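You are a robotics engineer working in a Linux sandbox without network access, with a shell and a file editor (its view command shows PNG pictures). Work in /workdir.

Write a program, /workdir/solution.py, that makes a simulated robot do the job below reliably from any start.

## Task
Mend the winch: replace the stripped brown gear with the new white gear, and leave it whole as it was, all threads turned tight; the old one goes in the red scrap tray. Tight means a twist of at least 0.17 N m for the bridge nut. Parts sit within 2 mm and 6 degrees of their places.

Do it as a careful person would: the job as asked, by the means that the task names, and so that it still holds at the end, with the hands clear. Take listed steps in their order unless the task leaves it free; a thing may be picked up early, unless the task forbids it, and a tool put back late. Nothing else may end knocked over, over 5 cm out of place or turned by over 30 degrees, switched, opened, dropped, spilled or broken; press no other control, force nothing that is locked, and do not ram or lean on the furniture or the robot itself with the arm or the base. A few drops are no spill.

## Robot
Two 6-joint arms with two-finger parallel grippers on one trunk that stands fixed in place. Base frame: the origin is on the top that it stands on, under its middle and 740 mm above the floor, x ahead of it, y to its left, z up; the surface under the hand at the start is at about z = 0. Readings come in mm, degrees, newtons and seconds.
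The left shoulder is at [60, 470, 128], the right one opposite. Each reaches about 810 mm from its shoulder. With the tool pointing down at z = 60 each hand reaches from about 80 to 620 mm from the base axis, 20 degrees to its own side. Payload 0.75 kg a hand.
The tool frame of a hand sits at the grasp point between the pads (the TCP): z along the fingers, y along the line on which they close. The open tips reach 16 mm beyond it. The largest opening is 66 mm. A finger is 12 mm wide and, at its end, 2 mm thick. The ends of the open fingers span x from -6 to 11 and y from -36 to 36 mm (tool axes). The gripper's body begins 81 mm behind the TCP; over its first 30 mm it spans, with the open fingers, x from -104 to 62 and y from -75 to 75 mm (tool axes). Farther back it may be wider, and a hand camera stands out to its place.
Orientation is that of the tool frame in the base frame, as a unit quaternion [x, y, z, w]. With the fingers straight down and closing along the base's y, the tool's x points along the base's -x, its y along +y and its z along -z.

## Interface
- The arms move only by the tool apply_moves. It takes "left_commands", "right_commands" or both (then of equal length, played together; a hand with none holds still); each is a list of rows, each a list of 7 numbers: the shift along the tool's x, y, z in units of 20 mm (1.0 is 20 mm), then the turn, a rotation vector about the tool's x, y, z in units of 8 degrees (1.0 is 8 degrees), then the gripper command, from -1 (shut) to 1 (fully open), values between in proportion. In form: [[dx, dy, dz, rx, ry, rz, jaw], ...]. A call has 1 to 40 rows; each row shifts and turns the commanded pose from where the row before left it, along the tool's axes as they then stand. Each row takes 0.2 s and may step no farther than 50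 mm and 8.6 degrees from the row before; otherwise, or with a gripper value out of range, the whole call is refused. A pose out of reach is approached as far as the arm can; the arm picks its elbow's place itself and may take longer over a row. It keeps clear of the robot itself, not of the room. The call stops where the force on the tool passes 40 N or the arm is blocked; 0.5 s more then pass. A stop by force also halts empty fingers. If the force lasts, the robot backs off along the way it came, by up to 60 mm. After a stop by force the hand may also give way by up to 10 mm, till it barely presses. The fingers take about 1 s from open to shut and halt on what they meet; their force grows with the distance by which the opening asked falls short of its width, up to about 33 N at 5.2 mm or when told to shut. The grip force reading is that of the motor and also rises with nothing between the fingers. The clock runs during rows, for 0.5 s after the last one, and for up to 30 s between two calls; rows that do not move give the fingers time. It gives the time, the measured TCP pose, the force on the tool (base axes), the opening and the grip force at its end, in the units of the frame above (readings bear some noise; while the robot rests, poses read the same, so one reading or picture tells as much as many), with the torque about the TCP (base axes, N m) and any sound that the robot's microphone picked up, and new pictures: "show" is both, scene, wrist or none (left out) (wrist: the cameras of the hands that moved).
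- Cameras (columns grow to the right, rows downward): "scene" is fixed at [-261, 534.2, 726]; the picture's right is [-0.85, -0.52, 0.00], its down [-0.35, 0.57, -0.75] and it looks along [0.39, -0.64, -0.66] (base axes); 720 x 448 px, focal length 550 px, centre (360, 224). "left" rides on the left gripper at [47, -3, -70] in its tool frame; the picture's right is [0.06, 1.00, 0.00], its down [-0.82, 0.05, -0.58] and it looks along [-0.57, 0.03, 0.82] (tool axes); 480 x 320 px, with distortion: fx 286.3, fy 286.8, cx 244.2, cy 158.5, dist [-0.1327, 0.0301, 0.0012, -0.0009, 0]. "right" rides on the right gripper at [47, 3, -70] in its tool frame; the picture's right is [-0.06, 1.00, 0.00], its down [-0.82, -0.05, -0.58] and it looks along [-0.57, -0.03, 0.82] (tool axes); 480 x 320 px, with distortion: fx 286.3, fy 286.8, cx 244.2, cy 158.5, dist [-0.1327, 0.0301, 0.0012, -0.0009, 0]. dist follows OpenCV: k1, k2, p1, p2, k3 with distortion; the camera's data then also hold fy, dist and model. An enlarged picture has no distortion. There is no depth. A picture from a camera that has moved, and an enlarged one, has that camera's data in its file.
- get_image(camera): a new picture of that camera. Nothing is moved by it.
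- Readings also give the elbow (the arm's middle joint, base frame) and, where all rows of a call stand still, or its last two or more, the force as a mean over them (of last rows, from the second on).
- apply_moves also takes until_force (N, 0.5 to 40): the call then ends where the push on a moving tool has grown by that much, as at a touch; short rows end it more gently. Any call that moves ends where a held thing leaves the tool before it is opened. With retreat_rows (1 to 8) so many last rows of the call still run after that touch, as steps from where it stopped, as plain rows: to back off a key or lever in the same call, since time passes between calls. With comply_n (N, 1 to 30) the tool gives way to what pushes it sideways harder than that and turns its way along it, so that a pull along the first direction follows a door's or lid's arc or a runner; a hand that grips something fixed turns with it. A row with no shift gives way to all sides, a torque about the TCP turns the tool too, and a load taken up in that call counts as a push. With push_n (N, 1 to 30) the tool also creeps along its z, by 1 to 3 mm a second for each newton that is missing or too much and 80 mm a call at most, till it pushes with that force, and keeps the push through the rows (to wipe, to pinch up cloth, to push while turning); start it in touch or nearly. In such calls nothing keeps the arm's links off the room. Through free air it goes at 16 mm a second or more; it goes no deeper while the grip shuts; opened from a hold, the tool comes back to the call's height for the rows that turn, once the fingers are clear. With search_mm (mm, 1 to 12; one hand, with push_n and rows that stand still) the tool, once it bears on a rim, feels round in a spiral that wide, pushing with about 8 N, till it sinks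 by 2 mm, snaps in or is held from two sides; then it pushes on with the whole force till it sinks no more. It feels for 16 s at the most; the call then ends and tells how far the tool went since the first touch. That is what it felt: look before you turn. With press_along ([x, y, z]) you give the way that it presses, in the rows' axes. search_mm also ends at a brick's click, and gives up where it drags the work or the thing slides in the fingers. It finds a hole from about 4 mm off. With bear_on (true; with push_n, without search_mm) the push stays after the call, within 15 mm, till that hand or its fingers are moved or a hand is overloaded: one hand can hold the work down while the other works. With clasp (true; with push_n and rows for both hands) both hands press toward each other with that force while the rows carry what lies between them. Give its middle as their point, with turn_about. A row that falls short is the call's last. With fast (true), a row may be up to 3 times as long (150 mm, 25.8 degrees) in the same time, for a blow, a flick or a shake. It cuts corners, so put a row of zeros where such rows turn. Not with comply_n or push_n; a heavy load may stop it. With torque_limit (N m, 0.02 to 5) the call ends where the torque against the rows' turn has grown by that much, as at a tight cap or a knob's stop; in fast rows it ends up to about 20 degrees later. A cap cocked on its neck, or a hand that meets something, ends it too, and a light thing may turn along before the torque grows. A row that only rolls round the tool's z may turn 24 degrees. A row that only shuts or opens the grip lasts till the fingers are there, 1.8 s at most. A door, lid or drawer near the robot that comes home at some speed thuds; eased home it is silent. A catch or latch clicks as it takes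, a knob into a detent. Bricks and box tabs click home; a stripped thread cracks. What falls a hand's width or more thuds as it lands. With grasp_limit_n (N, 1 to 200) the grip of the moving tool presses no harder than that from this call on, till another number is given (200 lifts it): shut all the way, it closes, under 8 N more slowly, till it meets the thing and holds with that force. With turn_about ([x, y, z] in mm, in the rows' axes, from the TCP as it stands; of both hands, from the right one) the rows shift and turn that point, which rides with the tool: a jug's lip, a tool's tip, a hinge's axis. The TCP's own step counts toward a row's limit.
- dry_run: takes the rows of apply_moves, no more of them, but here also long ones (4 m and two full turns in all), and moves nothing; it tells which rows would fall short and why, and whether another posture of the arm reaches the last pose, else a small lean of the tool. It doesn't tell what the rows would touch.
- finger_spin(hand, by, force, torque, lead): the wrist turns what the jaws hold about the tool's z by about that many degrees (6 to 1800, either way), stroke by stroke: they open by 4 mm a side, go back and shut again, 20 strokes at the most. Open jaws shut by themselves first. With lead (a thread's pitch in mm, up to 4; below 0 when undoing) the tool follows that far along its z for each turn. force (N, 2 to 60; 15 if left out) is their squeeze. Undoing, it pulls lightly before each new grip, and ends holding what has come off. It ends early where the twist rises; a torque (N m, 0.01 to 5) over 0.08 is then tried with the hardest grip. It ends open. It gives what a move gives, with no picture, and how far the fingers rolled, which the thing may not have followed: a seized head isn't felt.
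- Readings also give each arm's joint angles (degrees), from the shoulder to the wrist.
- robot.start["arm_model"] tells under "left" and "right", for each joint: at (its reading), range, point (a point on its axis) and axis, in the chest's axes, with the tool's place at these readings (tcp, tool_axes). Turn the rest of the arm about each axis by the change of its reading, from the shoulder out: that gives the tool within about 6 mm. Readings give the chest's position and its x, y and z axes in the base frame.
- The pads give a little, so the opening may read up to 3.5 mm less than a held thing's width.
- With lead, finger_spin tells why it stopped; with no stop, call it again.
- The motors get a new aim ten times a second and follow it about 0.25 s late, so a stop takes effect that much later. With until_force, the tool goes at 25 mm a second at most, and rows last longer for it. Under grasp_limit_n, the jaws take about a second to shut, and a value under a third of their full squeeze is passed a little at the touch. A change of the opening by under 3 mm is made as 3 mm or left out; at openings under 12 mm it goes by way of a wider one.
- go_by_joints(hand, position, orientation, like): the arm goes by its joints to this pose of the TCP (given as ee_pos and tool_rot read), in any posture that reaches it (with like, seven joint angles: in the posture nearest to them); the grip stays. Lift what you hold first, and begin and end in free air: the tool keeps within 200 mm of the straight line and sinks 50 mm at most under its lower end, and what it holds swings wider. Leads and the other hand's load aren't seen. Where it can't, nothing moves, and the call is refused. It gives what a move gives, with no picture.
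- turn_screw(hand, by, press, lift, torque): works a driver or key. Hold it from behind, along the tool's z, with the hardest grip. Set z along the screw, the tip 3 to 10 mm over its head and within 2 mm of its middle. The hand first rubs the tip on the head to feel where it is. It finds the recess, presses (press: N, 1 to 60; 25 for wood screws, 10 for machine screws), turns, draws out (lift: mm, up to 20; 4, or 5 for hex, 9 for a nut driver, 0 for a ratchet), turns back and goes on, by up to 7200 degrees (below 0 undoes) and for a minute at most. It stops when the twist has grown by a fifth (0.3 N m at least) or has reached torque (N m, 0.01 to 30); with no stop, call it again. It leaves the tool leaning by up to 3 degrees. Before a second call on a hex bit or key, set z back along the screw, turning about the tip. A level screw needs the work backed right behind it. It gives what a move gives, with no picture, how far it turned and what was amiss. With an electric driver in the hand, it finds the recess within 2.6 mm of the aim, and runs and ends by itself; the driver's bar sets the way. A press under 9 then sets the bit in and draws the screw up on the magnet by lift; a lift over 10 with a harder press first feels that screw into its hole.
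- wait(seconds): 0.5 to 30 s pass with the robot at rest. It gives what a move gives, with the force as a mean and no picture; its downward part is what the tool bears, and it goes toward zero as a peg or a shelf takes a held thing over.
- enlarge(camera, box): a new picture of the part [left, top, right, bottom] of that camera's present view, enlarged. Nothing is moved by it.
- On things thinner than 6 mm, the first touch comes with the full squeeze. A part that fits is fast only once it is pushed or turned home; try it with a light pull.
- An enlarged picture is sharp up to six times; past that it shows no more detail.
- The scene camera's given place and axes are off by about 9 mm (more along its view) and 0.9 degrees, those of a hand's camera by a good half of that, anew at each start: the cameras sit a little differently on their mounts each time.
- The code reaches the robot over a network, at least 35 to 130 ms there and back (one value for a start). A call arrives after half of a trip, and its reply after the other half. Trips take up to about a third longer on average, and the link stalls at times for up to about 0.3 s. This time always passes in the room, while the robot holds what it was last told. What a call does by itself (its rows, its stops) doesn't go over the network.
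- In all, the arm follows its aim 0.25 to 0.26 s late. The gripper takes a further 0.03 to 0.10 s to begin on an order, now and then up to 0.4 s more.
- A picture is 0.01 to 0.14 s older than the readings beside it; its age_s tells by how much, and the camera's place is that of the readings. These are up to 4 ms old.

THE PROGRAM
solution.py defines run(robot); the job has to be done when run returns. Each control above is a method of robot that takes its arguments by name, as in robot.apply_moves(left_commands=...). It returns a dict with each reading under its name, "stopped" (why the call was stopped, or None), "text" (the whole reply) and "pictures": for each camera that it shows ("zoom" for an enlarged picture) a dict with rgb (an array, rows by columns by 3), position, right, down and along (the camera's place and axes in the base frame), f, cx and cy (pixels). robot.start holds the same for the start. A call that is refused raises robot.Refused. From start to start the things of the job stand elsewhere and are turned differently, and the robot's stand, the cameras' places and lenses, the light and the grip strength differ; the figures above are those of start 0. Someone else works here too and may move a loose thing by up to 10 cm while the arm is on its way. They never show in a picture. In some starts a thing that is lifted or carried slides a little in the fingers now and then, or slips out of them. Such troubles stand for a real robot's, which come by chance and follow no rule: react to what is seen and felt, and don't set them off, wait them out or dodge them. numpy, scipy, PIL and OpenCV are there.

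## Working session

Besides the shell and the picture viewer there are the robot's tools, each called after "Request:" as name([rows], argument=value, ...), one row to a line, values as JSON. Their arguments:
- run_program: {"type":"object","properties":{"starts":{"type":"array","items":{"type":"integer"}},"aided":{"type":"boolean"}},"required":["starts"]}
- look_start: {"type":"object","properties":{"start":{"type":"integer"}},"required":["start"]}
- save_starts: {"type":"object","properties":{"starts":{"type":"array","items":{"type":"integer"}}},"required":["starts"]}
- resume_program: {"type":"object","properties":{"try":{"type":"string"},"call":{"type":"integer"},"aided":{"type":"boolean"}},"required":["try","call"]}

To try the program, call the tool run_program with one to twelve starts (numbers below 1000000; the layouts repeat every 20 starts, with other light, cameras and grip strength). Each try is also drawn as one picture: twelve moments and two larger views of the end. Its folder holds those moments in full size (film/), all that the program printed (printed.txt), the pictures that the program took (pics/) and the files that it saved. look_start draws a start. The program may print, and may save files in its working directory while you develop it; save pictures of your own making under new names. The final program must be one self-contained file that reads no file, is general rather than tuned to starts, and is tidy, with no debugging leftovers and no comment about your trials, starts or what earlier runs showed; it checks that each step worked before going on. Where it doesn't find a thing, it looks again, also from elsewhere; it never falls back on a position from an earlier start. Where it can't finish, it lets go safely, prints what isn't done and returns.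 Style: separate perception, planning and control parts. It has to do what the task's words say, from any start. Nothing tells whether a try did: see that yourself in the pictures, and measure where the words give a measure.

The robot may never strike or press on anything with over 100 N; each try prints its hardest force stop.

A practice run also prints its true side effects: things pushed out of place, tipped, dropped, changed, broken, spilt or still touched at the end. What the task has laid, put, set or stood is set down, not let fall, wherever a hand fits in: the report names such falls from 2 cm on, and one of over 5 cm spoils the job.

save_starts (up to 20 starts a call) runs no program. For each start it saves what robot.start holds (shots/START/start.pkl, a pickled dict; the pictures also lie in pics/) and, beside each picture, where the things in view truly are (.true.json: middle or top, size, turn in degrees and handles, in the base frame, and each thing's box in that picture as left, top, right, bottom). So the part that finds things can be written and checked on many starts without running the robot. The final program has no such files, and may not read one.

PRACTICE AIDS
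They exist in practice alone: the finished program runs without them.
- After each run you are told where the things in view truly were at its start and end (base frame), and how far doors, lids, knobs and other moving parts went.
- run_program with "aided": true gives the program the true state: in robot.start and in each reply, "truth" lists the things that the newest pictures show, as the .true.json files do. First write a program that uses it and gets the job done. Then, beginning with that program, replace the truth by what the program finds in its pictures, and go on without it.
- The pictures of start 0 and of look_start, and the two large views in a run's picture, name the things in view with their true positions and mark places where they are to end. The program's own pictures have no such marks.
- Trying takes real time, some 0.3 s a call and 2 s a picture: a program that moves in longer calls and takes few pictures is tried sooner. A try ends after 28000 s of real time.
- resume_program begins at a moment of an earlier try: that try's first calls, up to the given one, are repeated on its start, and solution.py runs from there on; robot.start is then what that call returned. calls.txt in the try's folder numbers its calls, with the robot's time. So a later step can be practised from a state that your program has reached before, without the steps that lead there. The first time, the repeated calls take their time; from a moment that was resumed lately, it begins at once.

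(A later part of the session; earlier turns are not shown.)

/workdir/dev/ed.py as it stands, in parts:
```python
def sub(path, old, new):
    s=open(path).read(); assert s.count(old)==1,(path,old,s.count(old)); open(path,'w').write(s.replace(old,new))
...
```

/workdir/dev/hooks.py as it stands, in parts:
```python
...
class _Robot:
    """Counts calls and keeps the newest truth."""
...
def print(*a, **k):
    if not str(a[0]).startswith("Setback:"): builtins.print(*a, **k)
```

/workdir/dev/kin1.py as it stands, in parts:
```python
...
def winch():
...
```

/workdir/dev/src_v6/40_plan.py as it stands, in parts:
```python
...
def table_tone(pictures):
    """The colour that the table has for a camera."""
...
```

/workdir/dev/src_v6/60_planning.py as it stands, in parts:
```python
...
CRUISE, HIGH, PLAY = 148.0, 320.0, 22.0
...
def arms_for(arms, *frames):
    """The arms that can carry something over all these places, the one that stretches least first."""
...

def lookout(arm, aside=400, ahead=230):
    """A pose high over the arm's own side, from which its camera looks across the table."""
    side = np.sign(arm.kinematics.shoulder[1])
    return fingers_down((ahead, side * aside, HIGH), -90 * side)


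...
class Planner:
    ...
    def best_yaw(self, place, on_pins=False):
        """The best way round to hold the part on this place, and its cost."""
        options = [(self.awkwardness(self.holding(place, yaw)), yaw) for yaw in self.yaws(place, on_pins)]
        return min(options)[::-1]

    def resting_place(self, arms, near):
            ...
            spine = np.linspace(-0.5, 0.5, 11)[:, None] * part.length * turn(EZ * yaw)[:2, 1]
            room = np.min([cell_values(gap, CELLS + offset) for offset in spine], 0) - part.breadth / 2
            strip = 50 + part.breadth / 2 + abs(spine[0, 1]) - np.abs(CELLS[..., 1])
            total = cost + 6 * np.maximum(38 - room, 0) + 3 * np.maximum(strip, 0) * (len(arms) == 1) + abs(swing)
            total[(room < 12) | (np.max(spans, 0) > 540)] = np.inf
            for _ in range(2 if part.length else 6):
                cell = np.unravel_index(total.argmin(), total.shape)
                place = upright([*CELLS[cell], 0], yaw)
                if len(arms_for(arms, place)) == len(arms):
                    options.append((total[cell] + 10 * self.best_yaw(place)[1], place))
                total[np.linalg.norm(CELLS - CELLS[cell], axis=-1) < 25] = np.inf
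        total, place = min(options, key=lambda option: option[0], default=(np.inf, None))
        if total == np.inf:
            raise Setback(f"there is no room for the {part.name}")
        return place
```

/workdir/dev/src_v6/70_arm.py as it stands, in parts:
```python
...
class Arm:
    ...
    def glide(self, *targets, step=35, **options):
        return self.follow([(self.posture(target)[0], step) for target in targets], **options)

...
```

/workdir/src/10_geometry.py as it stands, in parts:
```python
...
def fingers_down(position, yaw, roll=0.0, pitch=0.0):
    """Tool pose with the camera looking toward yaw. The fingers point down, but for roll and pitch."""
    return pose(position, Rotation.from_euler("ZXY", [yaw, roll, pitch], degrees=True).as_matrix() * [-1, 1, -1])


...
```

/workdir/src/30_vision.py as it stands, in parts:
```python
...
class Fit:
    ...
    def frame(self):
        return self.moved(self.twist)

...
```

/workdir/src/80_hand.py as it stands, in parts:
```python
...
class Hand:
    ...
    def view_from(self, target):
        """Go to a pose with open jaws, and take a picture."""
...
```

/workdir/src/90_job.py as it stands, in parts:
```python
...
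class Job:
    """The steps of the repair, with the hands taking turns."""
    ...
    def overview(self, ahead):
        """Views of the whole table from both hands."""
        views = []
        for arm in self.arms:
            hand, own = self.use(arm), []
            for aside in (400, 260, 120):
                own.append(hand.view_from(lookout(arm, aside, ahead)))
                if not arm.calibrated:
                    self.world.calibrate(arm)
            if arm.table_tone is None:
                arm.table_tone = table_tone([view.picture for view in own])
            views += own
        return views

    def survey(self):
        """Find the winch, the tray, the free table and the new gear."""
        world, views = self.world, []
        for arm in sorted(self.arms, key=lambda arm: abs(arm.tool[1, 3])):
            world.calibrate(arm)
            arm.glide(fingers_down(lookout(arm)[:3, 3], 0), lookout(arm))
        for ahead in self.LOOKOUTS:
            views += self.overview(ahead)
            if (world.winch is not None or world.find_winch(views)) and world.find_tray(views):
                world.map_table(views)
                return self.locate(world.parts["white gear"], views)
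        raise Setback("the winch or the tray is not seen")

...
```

View /workdir/pics/m.png

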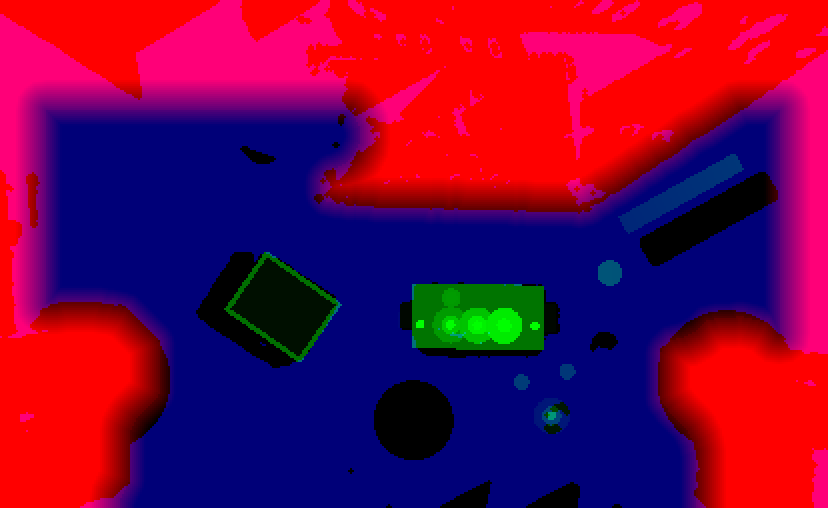

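```bash
cd /workdir; cat src/50_world.py
```

```text
# ============================================================================
# Perception: where the winch, the tray and the parts are
# ============================================================================

class World:
    """What is believed about the things on the table."""

    SEEN, FOUND, KNOWN = 0.68, 0.78, 0.83

    def __init__(self, shoulders):
        self.winch, self.tray, self.fixed, self.parts = None, None, frame_solids(), make_parts()
        self.off_robot = np.linalg.norm(CELLS, axis=-1) > 60
        for shoulder in shoulders:
            self.off_robot &= np.linalg.norm(CELLS - shoulder[:2], axis=-1) > 105
        self.in_reach = np.min([np.linalg.norm(CELLS - shoulder[:2], axis=-1) for shoulder in shoulders], 0) < 660
        self.bare = np.zeros(CELLS.shape[:2], bool)
        self.tall_gap = np.full(CELLS.shape[:2], 300.0)
        for part in self.parts.values():
            part.fitted = part.name != "white gear"

    def seat(self, part):
        return self.winch @ part.seat

    def winch_solids(self, without=None):
        """The winch as it stands, in its own frame."""
        return self.fixed + [Placed(solid, part.seat if self.winch is None else inverse(self.winch) @ part.frame)
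                             for part in self.parts.values() if part.fitted and part is not without
                             for solid in part.solids]

    def base_gap(self, points):
        return gap_to(points, self.winch @ BASE_MIDDLE, BASE[0] + 20, BASE[1])

    def loose(self, without):
        """The other parts that are known to lie about."""
        return [part for part in self.parts.values() if not (part is without or part.fitted or part.frame is None)]

    def namesakes(self, part):
        """The other parts that are known and look the same."""
        return [other for other in self.parts.values()
                if other is not part and other.frame is not None and other.tone == part.tone]

    def bodies(self, without):
        """The solids and the frame of each other thing that is known."""
        return [(self.winch_solids(without), self.winch), (tray_solids(), self.tray),
                *((part.solids, part.frame) for part in self.loose(without))]

    def relief(self, without):
        """How high the other things that are known stand over each cell."""
        heights = np.zeros(CELLS.shape[:2], np.float32)
        for solids, frame in self.bodies(without):
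            near = np.linalg.norm(CELLS - frame[:2, 3], axis=-1) < 130
            eyes = carry(inverse(frame), np.insert(CELLS[near], 2, 200, axis=1))
            depth = np.min([solid.hit(eyes, -frame[2, :3]) for solid in solids], 0)
            heights[near] = np.maximum(heights[near], 200 - depth)
        return heights

    def calibrate(self, arm):
        """Find from the fingers how the camera sits on the hand."""
        picture = arm.picture()
        picture.covered[:] = 0
        fit = Fit(picture, fingers(arm.opening), arm.mount, arm.mount @ pose(TIP), [6, 6, 6, 0.4, 0.4, 0.4])
        if fit.support > 0.75:
            arm.mount, arm.calibrated = fit.frame, True

    def find_winch(self, views):
        """Place the winch by all the views that show it, and let them teach the arms."""
        sightings = []
        for view in views:
            guesses = [view.lens @ frame @ upright((0, 0, 0), yaw) @ inverse(BASE_MIDDLE)
                       for _, frame in shapes_in(view, "blue", *BASE, 30, count=1) for yaw in (0, 180)]
            fits = [Fit(view.picture, self.winch_solids(), guess, guess, [7, 9, 5, 2.5, 2.5, 4]) for guess in guesses]
            fit = max(fits, key=lambda fit: fit.support, default=None)
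            if fit and fit.support > 0.72 and fit.count > 330:
                sightings.append((view, fit, inverse(view.lens) @ fit.frame))
        if not sightings:
            return False
        likeliest = max(sightings, key=lambda sighting: sighting[1].support * sighting[1].count)[2]
        sightings = [(view, fit, inverse(fit.frame) @ view.arm.mount) for view, fit, frame in sightings
                     if np.linalg.norm(twist_between(frame, likeliest) / [130, 130, 90, 30, 30, 30]) < 1]

        def misfit(place):
            winch = upright([*place[:2], 0], place[2])
            return np.concatenate([twist_between(view.reading, winch @ tool) / [8, 8, 8, 3, 3, 4]
                                   for view, _, tool in sightings])

        place = least_squares(misfit, [*likeliest[:2, 3], yaw_of(likeliest)]).x
        self.winch = upright([*place[:2], 0], place[2])
        for view, fit, tool in sightings:
            view.arm.error.learn(view.reading, view.jacobian, self.winch @ tool, np.diag([2, 2, 2, 0.5, 0.5, 0.3]) ** 2)
        for part in self.parts.values():
            part.frame = self.seat(part) if part.fitted else None
        for view in views:
            if view not in [sighting[0] for sighting in sightings]:
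                self.sight_winch(view, 0.72)
        return True

    def map_table(self, views):
        """Mark what is bare table, and what is large enough to be tall.

        A wall can have the table's colour, so all is taken for tall that lies behind the leaflet or far to the sides.
        """
        bare, seen = (sum(grids) for grids in zip(*(view.plan("table", 0) for view in views)))
        taken = opened(bare < np.maximum(0.6, 0.3 * seen), 9)
        self.bare = ~taken & self.off_robot
        taken &= (seen > 0) & (self.base_gap(CELLS) > 25) & (gap_to(CELLS, self.tray, *TRAY) > 25)
        _, labels, sizes, _ = cv2.connectedComponentsWithStats(np.uint8(taken & (np.linalg.norm(CELLS, axis=-1) > 120)))
        large = (labels > 0) & (sizes[labels, cv2.CC_STAT_AREA] * CELL ** 2 > 9000)
        tall, ahead, aside = opened(~opened(~large, 105), 45), CELLS[..., 0], np.abs(CELLS[..., 1])
        leaflet = ahead[tall & (ahead > self.winch[0, 3] + 100) & (aside < 200)].min(initial=ahead.max())
        self.tall_gap = gaps_from(tall | (ahead > leaflet + 150) | (aside > 550))

    def find_tray(self, views):
        """Place the tray by the view that shows it best."""
        found = [shape for view in views for shape in shapes_in(view, "red", *TRAY, 20, count=1)]
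        score, frame = max(found, key=lambda shape: shape[0], default=(0, None))
        if score > 0.55:
            self.tray = frame
        return score > 0.55

    def sight_winch(self, view, support=0.58):
        """Correct the belief about the tool's pose by the winch."""
        arm, lens = view.arm, view.lens
        sigma = np.maximum(arm.error.spread(view.reading, view.jacobian), [2.5, 2.5, 2.5, 0.8, 0.8, 0.8])
        fit = Fit(view.picture, self.winch_solids(), lens @ self.winch, lens @ pose(view.tool[:3, 3]), sigma, view.held)
        if fit.support < support or fit.count < 40:
            return False
        arm.error.learn(view.reading, view.jacobian, self.winch @ inverse(fit.frame) @ arm.mount, fit.covariance)
        return True

    def sight_held(self, view):
        """Correct the belief about how the part lies in the fingers; only plain evidence shows that it has slid."""
        arm, part = view.arm, view.arm.held
        winch = [(self.winch_solids(), view.lens @ self.winch)]
        fit, slid = (Fit(view.picture, part.solids, arm.mount @ part.gripped, arm.mount @ pose(TIP), sigma, winch)
                     for sigma in ([0.8, 0.3, 0.8, 0.3, 0.3, 0.5], [3, 0.5, 3, 1, 6, 1]))
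        if slid.support > 0.6 and slid.evidence > fit.evidence + 0.24 * fit.count:
            fit, part.gripped = slid, inverse(arm.mount) @ slid.frame
        if fit.support > 0.5:
            part.in_hand = inverse(arm.mount) @ fit.frame
            view.held = [(part.solids, fit.frame)]
        return fit.support > 0.5

    def fit_edges(self, view, part, frame, sigma=None):
        lens, sigma = view.lens, sigma or [3, 3, 2] + ([0.7, 0.7, 1.5] if tilt_of(frame) < 8 else [3, 3, 3])
        others = [(solids, lens @ place) for solids, place in self.bodies(part)]
        return max((Fit(view.picture, part.solids, lens @ frame, lens @ frame, sigma, others, search=search)
                    for search in (True, False)), key=lambda fit: fit.support)

    def fit_part(self, view, part, frame, sigma=None):
        """Fit a part near this frame. Gives a merit, from its edges and its colour, and the better frame."""
        fit = self.fit_edges(view, part, frame, sigma)
        frame = inverse(view.lens) @ fit.frame
        if any(apart(other.frame, frame) < 18 for other in self.namesakes(part)):
            return 0.0, frame
        colour = overlap([Patch(view, part, frame, 12, self.bodies(part))], frame[None])[0]
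        return fit.support * min(1.0, fit.count / 30) + 0.4 * min(colour, 0.8), frame

    def way_round(self, views, part, frame):
        """The frame or its twin, whichever the pictures speak for. A faint edge often goes unseen."""
        def evidence(twin):
            fits = [self.fit_edges(view, part, twin) for view in views]
            return sum(fit.count * (fit.support - 0.25 - 0.02 * part.sunk(twin)) for fit in fits)

        twins = sorted([frame, frame @ part.flip], key=tilt_of)
        if part.threaded and tilt_of(twins[0]) < 30:
            least = 0.02 if tilt_of(part.frame) > 150 else 0.05
            return twins[int(max(collar_shade(view, twins[1]) for view in views) > least)]
        return max(twins, key=evidence)

    def height_on_pins(self, view, part):
        """How high a part is seen over its seat, or None if it is not seen there."""
        merit, frame = self.fit_part(view, part, shifted(self.seat(part), 3 * EZ), [0.6, 0.6, 4, 0.7, 0.7, 0.5])
        return max(frame[2, 3] - part.seat[2, 3], 0) if merit > self.SEEN else None

    def sight_loose(self, view, part):
        """Correct the belief about a loose part. Tells whether it is seen near where it was, and the same way up."""
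        before = part.frame
        merit, frame = self.fit_part(view, part, before)
        lost = merit < self.SEEN
        if lost and part.standing:
            merit, frame = self.find_standing(view, part, before)
        if lost and (merit < self.FOUND or apart(before, frame) > 45):
            return False
        part.frame = self.way_round([view], part, frame) if lost or (part.threaded and part.standing) else frame
        return apart(before, frame) < 20 and before[:3, 2] @ part.frame[:3, 2] > 0

    def sight_neighbours(self, view, part):
        """Correct the beliefs about the loose parts near this one, as it may have pushed them."""
        for other in self.loose(part):
            if gap_to(other.frame[:3, 3], part.frame, part.length, part.breadth) < 60:
                self.sight_loose(view, other)

    def likely_places(self, views, part):
        """Where the part's colour and size show and no known thing explains that, the likeliest place first."""
        allowed = self.off_robot & self.in_reach & (self.tall_gap > 0)
        ground, known = opened(self.relief(part), 21), self.bodies(part)
        for other in self.namesakes(part):
            allowed &= gap_to(CELLS, other.frame, other.length, other.breadth) > 0
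        if part.tone == "red":
            allowed &= gap_to(CELLS, self.tray, *TRAY) > 0
        found, places = [], []
        for view in views:
            for score, frame in shapes_in(view, part.tone, part.length, part.breadth, ground + 8, allowed):
                frame = shifted(frame, cell_values(ground, frame[:3, 3]) * EZ)
                if Patch(view, part, frame, 0, known).wanted.sum() > 40:
                    found.append((score, frame))
        found.sort(key=lambda shape: -shape[0])
        while found:
            frame = found[0][1]
            alike = [apart(other, frame) < 25 for _, other in found]
            scores = [score for (score, _), same in zip(found, alike) if same][:3]
            chances = sum(view.shows(frame[:3, 3], known) for view in views)
            places.append((sum(scores) / (0.5 + np.clip(chances, len(scores), 3)), frame))
            found = [shape for shape, same in zip(found, alike) if not same]
        return [frame for _, frame in sorted(places, key=lambda place: -place[0])]

    def find_standing(self, view, part, place):
        """Look at a place and all over a picture for a part that stands upright. Gives a merit and a frame."""
        guesses = [part.footing(place), *self.likely_places([view], part)]
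        fits = [self.fit_part(view, part, guess, [4, 9 if part.length else 4, 3, 1, 1, 3]) for guess in guesses]
        return max(fits, key=lambda fit: fit[0])

    def recognise(self, views, part, spot):
        """Find how a part lies near a spot: at rest on a level, or else propped up. Gives a merit and a frame."""
        patches = [Patch(view, part, spot, 30, self.bodies(part)) for view in views]
        swing, options = 12 if part.length else 90, []
        guesses = [(spot, 0.0), (best_overlap(patches, part.resting(spot, 0), [12, 12, 12] + [swing] * 3), 0.1)]
        guesses += [(best_overlap(patches, part.resting(spot, tilt), [12, 12, 3, 0, 0, 2 * swing]), 0.0)
                    for tilt in part.rests]
        for guess, doubt in guesses:
            fits = [self.fit_part(view, part, guess) for view in views]
            frame = max(fits, key=lambda fit: fit[0])[1]
            options.append((np.mean([merit for merit, _ in fits]) - doubt - 0.02 * part.sunk(frame), frame))
        merit, frame = max(options, key=lambda option: option[0])
        return merit, self.way_round(views, part, frame)
```

```bash
cd /workdir; sed -n 150,300p src/70_arm.py
```

```text
        gain = np.linalg.solve(basis @ covariance @ basis.T + noise @ noise.T + 1e-3 * np.eye(6), basis @ covariance).T
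        self.state, self.covariance = state + gain @ (twist - basis @ state), covariance - gain @ basis @ covariance
        self.place = reading

    def anchor(self, reading, jacobian, lead):
        """The command is not known, and is counted from this reading from now on."""
        self.covariance[:6], self.covariance[:, :6] = 0, 0
        self.covariance[:6, :6] = np.diag([100, 100, 100, 10, 10, 10]) ** 2
        self.learn(reading, jacobian, lead, np.zeros(6), 1.0)


class Arm:
    """One arm. Targets and the tool's pose are true poses, as far as they are known."""

    OPEN, RUN_UP, STRETCH, TOO_HARD = 66.0, 1.0, 592.0, 100.0

    def __init__(self, robot, side):
        self.robot, self.side = robot, side
        self.kinematics = Kinematics(robot.start["arm_model"][side], np.array(robot.start["chest position"]))
        self.error, self.lag = ReadingError(), Lag()
        self.held, self.held_width, self.table_tone, self.calibrated = None, 0.0, None, False
        self.take(robot.start)
        self.aim, self.jaw, self.lead = self.reading, 1.0, np.zeros(6)
        self.lag.anchor(self.reading, self.jacobian, self.lead)
        self.mount = inverse(camera_pose(robot.start["pictures"][side])) @ self.reading

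    def take(self, reply):
        """Keep the readings of a reply."""
        name = self.side + "_"
        self.reply, self.stopped = reply, reply.get("stopped")
        self.reading = pose(reply[name + "ee_pos"], Rotation.from_quat(reply[name + "tool_rot"]).as_matrix())
        self.joints = np.array(reply[name + "joint angles"])[Kinematics.JOINTS]
        self.jacobian = self.kinematics.forward(self.joints)[1]
        self.force, self.moment = np.array(reply[name + "force"]), np.array(reply[name + "moment"])
        self.opening = reply[name + "gripper_width"]

    @property
    def tool(self):
        return twisted(self.reading, self.error.twist(self.reading, self.jacobian))

    def heading(self, position):
        """The direction from the shoulder to a place."""
        offset = position - self.kinematics.shoulder
        return float(np.degrees(np.arctan2(offset[1], offset[0])))

    def roll_at(self, tool):
        """How far the wrist is turned from its middle with the tool at this pose."""
        return wrapped(angles_of(tool)[0] - self.heading(tool[:3, 3]))

    def posture(self, target):
        """The reading at which the tool is truly at target, the joint angles there, and by how much they miss it."""
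        reading, sense = target, self.kinematics.sense
        joints = np.array([sense * self.heading(target[:3, 3]), 20, 60, 0, 100, -sense * self.roll_at(target)])
        for _ in range(2):
            joints, miss = self.kinematics.solve(reading, joints)
            reading = twisted(target, -self.error.twist(reading, self.kinematics.forward(joints)[1]))
        return reading, joints, miss

    def within_reach(self, target):
        """The pose nearest to target that leaves every joint some room."""
        reading, joints, _ = self.posture(target)
        return target @ inverse(reading) @ self.kinematics.forward(self.kinematics.solve(reading, joints, 6)[0])[0]

    def stretch(self, target):
        """The distance from shoulder to wrist with the tool at target."""
        return self.kinematics.stretch(self.posture(target)[0])

    def strain(self, target):
        """A cost for a pose of the tool: the wrist far round or straight, the arm stretched, a joint near its end."""
        reading, joints, miss = self.posture(target)
        margin = min(np.abs(self.kinematics.limits - joints[:, None]).min(), 175 - abs(self.roll_at(target)))
        cost = 0.03 * abs(joints[5]) + max(self.kinematics.stretch(reading) - 580, 0) + 3 * max(25 - joints[4], 0)
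        return cost + 5 * max(10 - margin, 0) + 5 * self.TOO_HARD * (miss > 3)

    def send(self, aims, rest=1, **options):
        """Command these poses, one a row. Tells whether the arm got to the end."""
        rows = []
        for aim in aims:
            change, self.aim = inverse(self.aim) @ aim, aim
            rows.append([*map(float, change[:3, 3] / 20), *map(float, turn_of(change[:3, :3]) / 8), self.jaw])
        rows += [[0.0] * 6 + [self.jaw]] * rest
        arrived = True
        while rows and arrived:
            batch, rows = rows[:40], rows[40:]
            wanted = {key: value for key, value in options.items() if key != "show" or not rows}
            self.take(self.robot.apply_moves(**{self.side + "_commands": batch}, **wanted))
            arrived = not self.stopped and "out of reach" not in self.reply["text"]
        if not arrived:
            self.aim = self.reading
            self.lag.anchor(self.reading, self.jacobian, self.lead)
        if self.held and (self.opening < self.held_width - 7 or "left the tool" in self.reply["text"]):
            part, self.held = self.held, None
            foot = self.tool @ part.in_hand
            part.frame = upright(above(foot[:3, 3], 0), yaw_of(foot))
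            raise Setback(f"the {part.name} slipped out of the fingers")
        return arrived

    def follow(self, legs, free=True, **options):
        """Go along straight legs, each a reading and the mm a row. Free moves teach the lag."""
        here, joints, aims, run = self.reading, self.joints, [], np.zeros(6)
        for goal, step in legs:
            twist = twist_between(here, goal)
            count = int(max(np.linalg.norm(twist[:3]) / step, np.linalg.norm(twist[3:]) / min(6, step)) + 0.98)
            for _ in range(count):
                here = twisted(here, twist / count)
                jacobian = self.kinematics.forward(joints)[1]
                change = damped_solve(jacobian, twist / count)
                joints, run = joints + change, np.where(run * change > 0, run, 0) + change
                self.lead = np.clip(0.7 * self.lead + change / 0.08, -1, 1)
                aims.append(twisted(here, -self.lag.twist(here, jacobian, self.lead)))
        arrived = self.send(spaced(self.aim, aims), **options)
        if arrived and free:
            doubt = np.where(np.abs(run) < 0.6, 0.8, 0.15 if step < 10 else 0.5)
            self.lag.learn(self.reading, self.jacobian, self.lead, twist_between(self.aim, self.reading), doubt)
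        return arrived

    def glide(self, *targets, step=35, **options):
        return self.follow([(self.posture(target)[0], step) for target in targets], **options)

    def settle(self, target, **options):
        """Come down on target with a run-up in every joint, as small steps would stick and jump."""
        reading, joints, _ = self.posture(target)
        jacobian = self.kinematics.forward(joints)[1]
        rise = damped_solve(jacobian, np.r_[8 * EZ, np.zeros(3)])
        run_up = np.where(rise < -0.1, -1, 1) * np.maximum(np.abs(rise), self.RUN_UP)
        return self.follow([(twisted(reading, jacobian @ run_up), 30), (reading, 6)], **options)

    def set_jaws(self, opening, **options):
        self.jaw = float(np.clip(2 * opening / self.OPEN - 1, -1, 1))
        self.send([], rest=2, **options)

    def roll(self, angle, rise=0.0, step=22.0, **options):
        """Turn the wrist alone, counterclockwise as seen from above. Gives how far it went."""
        shares, before = np.linspace(0, 1, int(abs(angle) / step) + 2)[1:], self.joints[5]
        self.send([self.aim @ upright((0, 0, -rise * share), -angle * share) for share in shares], **options)
        return self.kinematics.sense * (before - self.joints[5])

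    def picture(self):
        """The present picture of the hand's camera."""
        data = (self.reply.get("pictures") or {}).get(self.side)
        if data is None:
            data = self.robot.get_image(camera=self.side)["pictures"][self.side]
        picture = Picture(data)
        picture.cover([carry(self.mount, lump) for lump in finger_bulk(self.opening)])
        return picture
```

View /workdir/runs/041_start188/film.png

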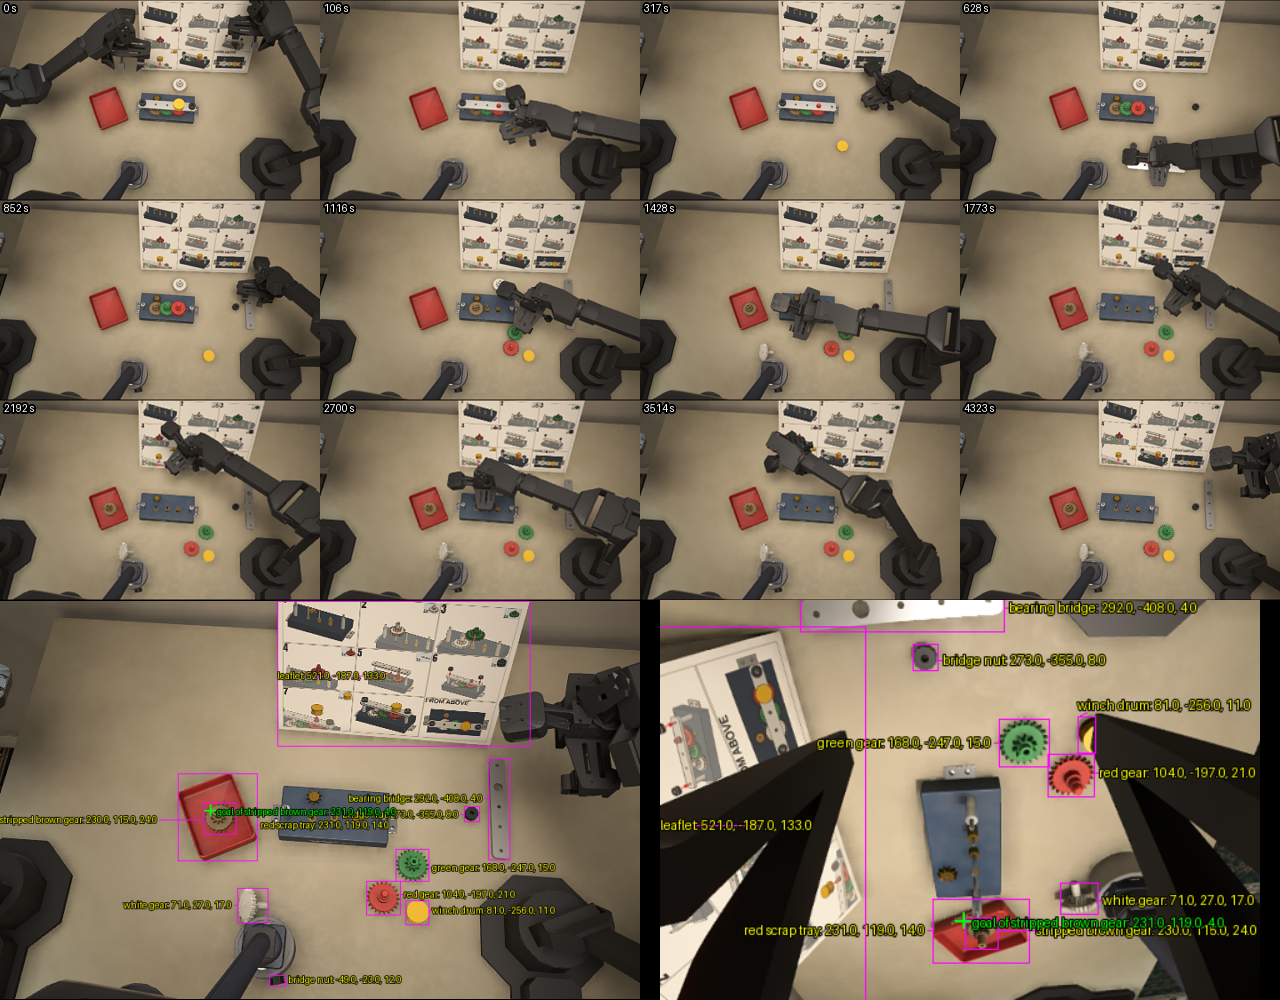

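```bash
cd /workdir; n=$(grep -n "DROP off white" runs/041_start188/log.txt | tail -1 | cut -d: -f1); sed -n "$n,\$p" runs/041_start188/log.txt | grep -v -E "fit#|TRUTH|  \[[0-9]+\] . tool" | cut -c1-150 | head -70; grep -n -i "force" runs/041_start190/calls.txt | head; grep -n -B3 -A1 -E "40 N|passes|by force" runs/041_start190/log.txt | cut -c1-220 | head -30
```

```text
DROP off white gear [171.3 -74.1   9.6] [ -9.8 -24.2]
SETBACK slipped out
CHECKPOINT setback594 call 594 real 1444s
== back_off
== locate white gear
== inspect white gear 
   places white gear 1
   merit white gear 0.2 [176.3 -74.4   1.3] 0.1 -61
   places white gear 1
== overview 
   places white gear 6 [62. 28.] [437. -11.] [218. -32.] [566. 169.] [ 248. -191.]
== inspect white gear 
   places white gear 1
   merit white gear 0.68 [61.7 24.2  2.2] 1.2 0
   places white gear 1
== inspect white gear 
   places white gear 1 [473.  16.] [566.  73.]
   merit white gear 0.47 [431.2  -8.   -5.1] 0.3 0
   merit white gear 0.47 [464.7  20.7  -2.4] 0.4 0
   merit white gear 0.63 [567.2  73.8   3.5] 0.7 0
   places white gear 1 [473.  16.] [566.  73.]
   merit white gear 0.27 [474.8  11.7  -0.2] 0.1 0
   merit white gear 0.55 [465.8  11.5  -2. ] 0.6 0
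   merit white gear 0.27 [457.3  -3.6  14.1] 150.5 -71
   merit white gear 0.58 [452.6  -3.2  12.1] 151.2 -71
   merit white gear 0.17 [456.8  -7.5   0.6] 0.1 -172
   merit white gear 0.56 [456.4  -2.1   1.5] 0.5 -172
   merit white gear 0.33 [458.7  -9.8  26.8] 85.4 -104
   merit white gear 0.61 [463.8  -7.6  29.8] 89.9 -100
   merit white gear 0.3 [447.9   2.9  28.2] 121.0 11
   merit white gear 0.53 [441.1   2.7  29.9] 125.6 11
   merit white gear 0.29 [446.2  -4.2  40.2] 178.7 -108
   merit white gear 0.6 [447.1  -7.4  40.2] 178.9 -108
   fallen white gear 2 0.47 [463.8  -7.6  29.8] [-98.  18.   0.] 89.9
   merit white gear 0.0 [565.8  69.7  -0.1] 0.0 0
   merit white gear 0.0 [565.8  69.7  -0.1] 0.0 0
   merit white gear 0.0 [565.8  69.7  -0.1] 0.0 0
   merit white gear 0.0 [565.7  77.2  27.3] 90.0 -1
   merit white gear 0.0 [567.3  75.   28.2] 121.5 1
   merit white gear 0.0 [564.4  72.   39.7] 179.8 0
   fallen white gear 1 0.0 [565.8  69.7  -0.1] [  0.  -0. 100.] 0.0
== inspect white gear 
   places white gear 1 [200. -89.]
   merit white gear 0.35 [218.2 -27.2  25.7] 1.3 0
   merit white gear 0.39 [201.2 -89.5  29.4] 0.1 0
   places white gear 1 [200. -89.]
   merit white gear 0.18 [199.6 -90.9  28.8] 0.0 0
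   merit white gear 0.29 [209.1 -88.4  30.7] 0.1 0
   merit white gear 0.29 [198.9 -91.6  28.6] 0.1 0
   merit white gear 0.36 [ 216.8 -115.9   33.6] 165.7 -151
   merit white gear 0.42 [ 217.8 -116.8   33.9] 163.6 -151
   merit white gear 0.53 [ 223.2 -113.5   33.6] 165.8 -152
   merit white gear 0.19 [ 212.3 -109.3   28.7] 0.5 -173
   merit white gear 0.27 [ 213.8 -114.3   28.9] 0.5 -173
   merit white gear 0.39 [ 212.1 -119.    28.1] 0.3 -173
   merit white gear 0.07 [ 210.3 -119.1   58.2] 94.4 80
   merit white gear 0.26 [ 209.2 -117.3   58.2] 88.6 75
   merit white gear 0.37 [ 204.9 -117.8   61. ] 85.0 79
   merit white gear 0.13 [ 224.  -112.    55.3] 120.2 -37
   merit white gear 0.2 [ 223.8 -110.1   54.6] 122.2 -41
   merit white gear 0.4 [ 225.7 -112.2   54.9] 125.0 -40
   merit white gear 0.29 [ 215.1 -116.3   66.5] 178.5 -103
   merit white gear 0.24 [ 232.6 -114.1   71.7] 178.2 -104
   merit white gear 0.48 [ 229.7 -119.4   67.6] 179.3 -104
   fallen white gear 3 0.34 [ 229.7 -119.5   60.1] [ -1.   1. 100.] 0.7
== inspect white gear 
   places white gear 1
   merit white gear 0.0 [565.5 170.8  -0.5] 0.0 0
   places white gear 1
== inspect white gear 
```

```bash
cd /workdir; ls dev; cat dev/build.sh dev/ed.py; cat dev/hooks.py | head -150
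```

```text
base0.py
build.sh
bundle.py
cal1.py
cal2.py
cal3.py
col1.py
col2.pkl
col2.py
crop.py
dr.sh
ed.py
feas.py
feas2.py
fing0.py
fing1.py
fing2.py
fing3.py
fits.py
fol.py
fric1.py
fric2.py
geo1.py
geo2.py
geo3.py
hole1.py
hooks.py
iou.pkl
iou1.py
kin.pkl
kin1.py
lay.py
lib.py
mast.pkl
mast1.py
merit1.py
merit2.py
mont.py
moves.py
near1.py
nut2.py
nut3.py
nutp.py
off.py
ov.py
plan1.py
plan2.py
rec1.py
rec2.py
rec3.py
rec4.py
rec5.py
rec6.py
rec7.py
rt1.py
sb.sh
set1.py
show.py
slid.py
src_v1
src_v2
src_v3
src_v4
src_v5
src_v6
st.py
sv1.py
sv2.py
sv3.py
t_a.py
t_b.py
t_bias.py
t_cal.py
t_data.py
t_dis.py
t_drop.py
t_fric.py
t_mast.py
t_set.py
t_survey.py
t_tort.py
tr.sh
twin1.py
twin2.py
#!/bin/bash
# usage: build.sh [tail.py ...]
cd /workdir; cat src/[0-9]*.py "$@" > solution.py; python3 -m py_compile solution.py && wc -l solution.py
def sub(path, old, new):
    s=open(path).read(); assert s.count(old)==1,(path,old,s.count(old)); open(path,'w').write(s.replace(old,new))
G,S,M,V,L,W,P,A,H,J=['/workdir/src/'+n+'.py' for n in('10_geometry','20_shapes','25_model','30_vision','40_plan','50_world','60_planning','70_arm','80_hand','90_job')]


# ---------------------------------------------------------------- development hooks
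import pickle, time as _time
np.set_printoptions(precision=1, suppress=True, linewidth=220)
_LOG = open("log.txt", "w"); _N = [0]; _T0 = _time.time()
def log(*a):
    print(*a, file=_LOG, flush=True)
_take = Arm.take
def _logged_take(self, reply):
    _take(self, reply)
    if hasattr(self, "aim"):
        log(f"  [{reply['time_s']:.0f}] {self.side[0]} tool", self.tool[:3, 3], "tilt", turn_of(self.tool[:3, :3] @ fingers_down([0,0,0], yaw_of(self.tool) + 180)[:3, :3].T)[:2],
            f"yaw {wrapped(yaw_of(self.tool) + 180):.1f} lag", twist_between(self.aim, self.reading), "F", self.force, "M", np.array2string(self.moment, precision=2), "w", self.opening, reply[self.side + "_grip_force"], reply.get("stopped") or "",
            *[l for l in reply["text"].split("\n") if not l.startswith(("time_s", "left_", "right_", "chest", "right joints", "left joints", "stopped"))])
Arm.take = _logged_take
_fit = Fit.__init__
_FITS = open("fits.pkl", "wb")
def _logged_fit(self, picture, solids, guess, pivot, sigma, others=(), **k):
    _fit(self, picture, solids, guess, pivot, sigma, others, **k)
    import sys
    who = sys._getframe(1).f_code.co_name
    if who == "<genexpr>" and sys._getframe(2).f_code.co_name == "fit_edges": who = sys._getframe(3).f_code.co_name
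    if not hasattr(picture, "n"):
        picture.n = _N[0] = _N[0] + 1
        pickle.dump(dict(kind="pic", n=picture.n, jpg=cv2.imencode(".jpg", picture.rgb.astype(np.uint8), [cv2.IMWRITE_JPEG_QUALITY, 95, cv2.IMWRITE_JPEG_SAMPLING_FACTOR, cv2.IMWRITE_JPEG_SAMPLING_FACTOR_444])[1], focal=picture.focal, centre=picture.centre, dist=picture.distortion, covered=np.packbits(picture.covered)), _FITS)
    pickle.dump(dict(kind="fit", n=picture.n, who=who, guess=guess, pivot=pivot, sigma=self.sigma, frame=self.frame, support=self.support, pixels=self._pixels, weight=None, others=[f for _, f in others], state=_STATE()), _FITS); _FITS.flush()
    log(f"    fit#{picture.n} {who} n={self.count} sup={self.support:.2f}", self.twist, "sd", np.array2string(np.sqrt(np.diag(self.covariance)), precision=2))
Fit.__init__ = _logged_fit
_linearise = Fit.linearise
def _kept_linearise(self):
    r = _linearise(self); self._pixels = r[0].pixels; return r
Fit.linearise = _kept_linearise
_JOB = []
def _STATE():
    if not _JOB: return None
    j = _JOB[0]
    return dict(parts={n: (p.frame, p.fitted, p.in_hand) for n, p in j.world.parts.items()}, winch=j.world.winch,
                arms={a.side: (a.tool, a.mount, a.reading, a.joints, a.opening, a.held and a.held.name) for a in j.arms})
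class _Robot:
    """Counts calls and keeps the newest truth."""
    def __init__(s, robot, n=0):
        s.r, s.n, s.start, s.Refused, s.truth = robot, n, robot.start, robot.Refused, {}
        s.note(robot.start)
    def note(s, reply):
        for t in reply.get("truth") or []:
            if "centre" in t:
                name = t["name"]
                if name == "bridge nut": name += str(sum(u["name"] == name for u in reply["truth"][:reply["truth"].index(t)]))
                old = s.truth.get(name)
                if old is None or np.linalg.norm(np.array(old["centre"]) - t["centre"]) > 0.5 or old.get("yaw") != t.get("yaw") or old.get("tilt") != t.get("tilt"):
                    log("      TRUTH", name, t["centre"], t.get("yaw"), t.get("tilt"))
                s.truth[name] = t
    def __getattr__(s, k):
        f = getattr(s.r, k)
        def g(**a):
            r = f(**a); s.n += 1; s.note(r); return r
        return g
def checkpoint(job, name):
    import copy
    robot = job.arms[0].robot
    log(f"CHECKPOINT {name} call {robot.n} real {_time.time() - _T0:.0f}s")
    def plain(o): return {k: v for k, v in o.__dict__.items() if k not in ("robot", "reply", "kinematics", "error", "lag", "held", "solids", "fixed", "parts", "corners", "aims")}
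    pickle.dump(dict(n=robot.n, start={k: robot.start[k] for k in ("arm_model", "chest position")}, world=plain(job.world), parts={n: plain(p) for n, p in job.world.parts.items()},
                     arms=[(plain(a), (a.error.__dict__, a.lag.__dict__), a.held and a.held.name) for a in job.arms], busy=job.busy and job.busy.side), open(f"cp_{name.replace(' ', '_')}.pkl", "wb"))
def restore(robot, path):
    d = pickle.load(open(path, "rb"))
    robot = _Robot(robot, d["n"]); start = dict(robot.start); start.update(d["start"])
    fake = dict(right=[1, 0, 0], down=[0, 1, 0], along=[0, 0, 1], position=[0, 0, 0])
    start["pictures"] = dict(left=fake, right=fake); robot.start = start
    job = Job(robot); job.world.__dict__.update(d["world"])
    for n, p in d["parts"].items(): job.world.parts[n].__dict__.update(p)
    for a, (plain, error, held) in zip(job.arms, d["arms"]):
        a.__dict__.update(plain); a.error.__dict__.update(error[0]); a.lag.__dict__.update(error[1]); a.held = held and job.world.parts[held]; a.reply = dict(a.reply, pictures={})
        if a.side == d["busy"]: job.busy = a
    return job
def _trace(cls, *names, after=None):
    for name in names:
        def wrap(f, name=name):
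            def g(self, *a, **k):
                if after is None: log("==", name, *[getattr(x, "name", "") for x in a])
                r = f(self, *a, **k)
                if after: after(self, r, *a)
                return r
            g.__name__ = name
            return g
        if hasattr(cls, name): setattr(cls, name, wrap(getattr(cls, name)))
_trace(Hand, "take_hold", "lift", "set_down", "unscrew", "offer", "slide_on", "start_nut", "tighten", "inspect", "back_off")
_trace(Job, "take_off", "scrap", "put_on", "screw_on", "locate", "overview")
_trace(Hand, "offer", "work_home", after=lambda s, r, *a: log("   gap", round(s.gap(), 1), (s.foot()[:3, 3] - s.world.seat(s.arm.held)[:3, 3])[:2], round(tilt_of(s.foot()), 1)))
_trace(Hand, "tighten", after=lambda s, r, nut: log("   tight", r, round(nut.frame[2, 3], 2), "friction", np.median(s.wrist_friction)))
_trace(Hand, "come_to", after=lambda s, r, *a: log("   miss", r))
_trace(World, "height_on_pins", after=lambda s, r, v, p: log("   fitted", p.name, r))
_trace(World, "fit_part", after=lambda s, r, v, p, *a: log("   merit", p.name, round(r[0], 2), r[1][:3, 3], round(tilt_of(r[1]), 1), round(yaw_of(r[1]))))
_trace(World, "recognise", after=lambda s, r, v, p, *a: log("   fallen", p.name, len(v), round(r[0], 2), r[1][:3, 3], np.round(100 * r[1][:3, 2]), round(tilt_of(r[1]), 1)))
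_trace(Planner, "grasp", after=lambda s, r, *a: log("   grasp", s.part.name, angles_of(r.axes), r.point, r.opening, round(s.awkwardness(r.tool(), r.opening), 1)))
_trace(Planner, "resting_place", after=lambda s, r, arms, near: log("   rest", s.part.name, len(arms), r[:2, 3], round(yaw_of(r)), np.array(s.best_yaw(r))))
_trace(World, "likely_places", after=lambda s, r, v, p: log("   places", p.name, len(v), *[b[:2, 3] for b in r[:5]]))
def _after_step(job, r, step, part):
    if _SCENE: job.arms[0].robot.get_image(camera="scene")
    checkpoint(job, step.__name__ + " " + part.name)
_trace(Job, "attempt", after=_after_step)
_trace(Job, "survey", after=lambda j, r: checkpoint(j, "survey"))
_SCENE = True
_setback = Setback.__init__
def _logged_setback(self, text):
    _setback(self, text); log("SETBACK", text)
    if _JOB:
        checkpoint(_JOB[0], f"setback{_JOB[0].arms[0].robot.n}")
Setback.__init__ = _logged_setback
_job = Job.__init__
def _logged_job(self, robot):
    _job(self, robot); _JOB[:] = [self]
Job.__init__ = _logged_job
_run = run
def run(robot):
    try: _run(_Robot(robot))
    except Exception as e:
        import traceback; log(traceback.format_exc()); print("CRASH", repr(e)[:100])
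_find_winch = World.find_winch
def _saved_find_winch(self, views):
    pickle.dump([dict(side=v.arm.side, rgb=v.picture.rgb.astype(np.uint8), focal=v.picture.focal, centre=v.picture.centre, dist=v.picture.distortion, covered=np.packbits(v.picture.covered), reading=v.reading, jacobian=v.jacobian, mount=v.arm.mount) for v in views], open("views.pkl", "wb"))
    return _find_winch(self, views)
World.find_winch = _saved_find_winch

_follow = Arm.follow
_FOL = open("follow.pkl", "wb")
def _logged_follow(self, legs, free=True, **k):
    before = self.reading
    ok = _follow(self, legs, free, **k)
    import sys
    pickle.dump(dict(side=self.side, who=sys._getframe(1).f_code.co_name, by=sys._getframe(2).f_code.co_name, before=before, goal=legs[-1][0], step=legs[-1][1], reading=self.reading, aim=self.aim, J=self.jacobian, lead=self.lead, ok=ok, free=free, k=k, t=self.reply["time_s"], F=self.force), _FOL); _FOL.flush()
    return ok
Arm.follow = _logged_follow
import builtins
def print(*a, **k):
    if not str(a[0]).startswith("Setback:"): builtins.print(*a, **k)
```

```bash
cd /workdir; cat dev/t_survey.py; cp -r src dev/src_v7; python3 - <<'E'
import sys;sys.path.insert(0,'dev')
from ed import *
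sub(P,'''def lookout(arm, aside=400, ahead=230):
    """A pose high over the arm's own side, from which its camera looks across the table."""
    side = np.sign(arm.kinematics.shoulder[1])
    return fingers_down((ahead, side * aside, HIGH), -90 * side)''','''def lookout(arm, aside=400, inward=90, ahead=230):
    """A pose high over the arm's own side, from which its camera looks across the table or, turned less, ahead."""
    side = np.sign(arm.kinematics.shoulder[1])
    return fingers_down((ahead, side * aside, HIGH), -side * inward)''')
sub(J,'''            for aside in (400, 260, 120):
                own.append(hand.view_from(lookout(arm, aside, ahead)))''','''            for aside, inward in ((400, 0), (400, 90), (260, 90), (120, 90)):
                own.append(hand.view_from(lookout(arm, aside, inward, ahead)))''')
sub(J,"table_tone([view.picture for view in own])","table_tone([view.picture for view in own[1:]])")
sub(J,"arm.glide(fingers_down(lookout(arm)[:3, 3], 0), lookout(arm))","arm.glide(lookout(arm, inward=0), lookout(arm))")
sub(P,'''                if len(arms_for(arms, place)) == len(arms):
                    options.append((total[cell] + 10 * self.best_yaw(place)[1], place))''','''                awkwardness = self.best_yaw(place)[1]
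                if len(arms_for(arms, place)) == len(arms) and awkwardness < self.arm.TOO_HARD / 2:
                    options.append((total[cell] + 10 * awkwardness, place))''')
E
grep -h "   rest " runs/0{36,40,41}*/log.txt | sed -E 's/.*\[ *(-?[0-9.]+) +(-?[0-9.]+) *\]$/\2/' | sort -n | tail -15 | tr '\n' ' '
```

```text
def run(robot):
    w=World();L,R=[Arm(robot,s) for s in('left','right')];out=[]
    for a in (L,R): w.calibrate(a,a.picture())
    order=sorted(((L,1),(R,-1)),key=lambda t:t[1]*t[0].tool[1,3])
    for a,sg in order: a.glide(fingers_down([230,sg*400,320],0),fingers_down([230,sg*400,320],-90*sg))
    for a,sg in ((R,-1),(L,1)):
        for y in (400,260,120):
            a.glide(fingers_down([230,sg*y,320],-90*sg),show='wrist')
            out.append(dict(side=a.side,data=a.reply['pictures'][a.side],camera=a.camera,mount=a.mount,opening=a.opening,truth=robot.start['truth']+a.reply.get('truth',[]),reading=a.reading))
        a.glide(fingers_down([230,sg*400,320],-90*sg))
    pickle.dump(out,open('survey.pkl','wb'))
    a=R;T=fingers_down([200,-300,150],80);a.glide(T)
    for k in range(4):
        a.settle(T);log('miss',twist_between(T,a.tool))
    for dz in (-10,-20,-30,-20,-10,0,20,0):
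        a.glide(shifted(T,[0,0,dz]),step=3);log('miss',dz,twist_between(shifted(T,[0,0,dz]),a.tool))
4.1 4.2 4.2 4.2 4.2 4.4 4.4 4.5 4.5 4.7 4.7 4.9 5. 6.5 134. 
```

```bash
cd /workdir; cat > dev/t_sv.py <<'E'

def run(robot):
    job = Job(_Robot(robot))
    try:
        job.survey(); print("surveyed", job.world.parts["white gear"].frame[:2, 3].round(), job.world.winch[:2, 3].round(), job.world.tray[:2, 3].round())
    except Setback as e:
        print("FAILED", e)
E
dev/build.sh dev/hooks.py dev/t_sv.py
```

```text
2121 solution.py
```

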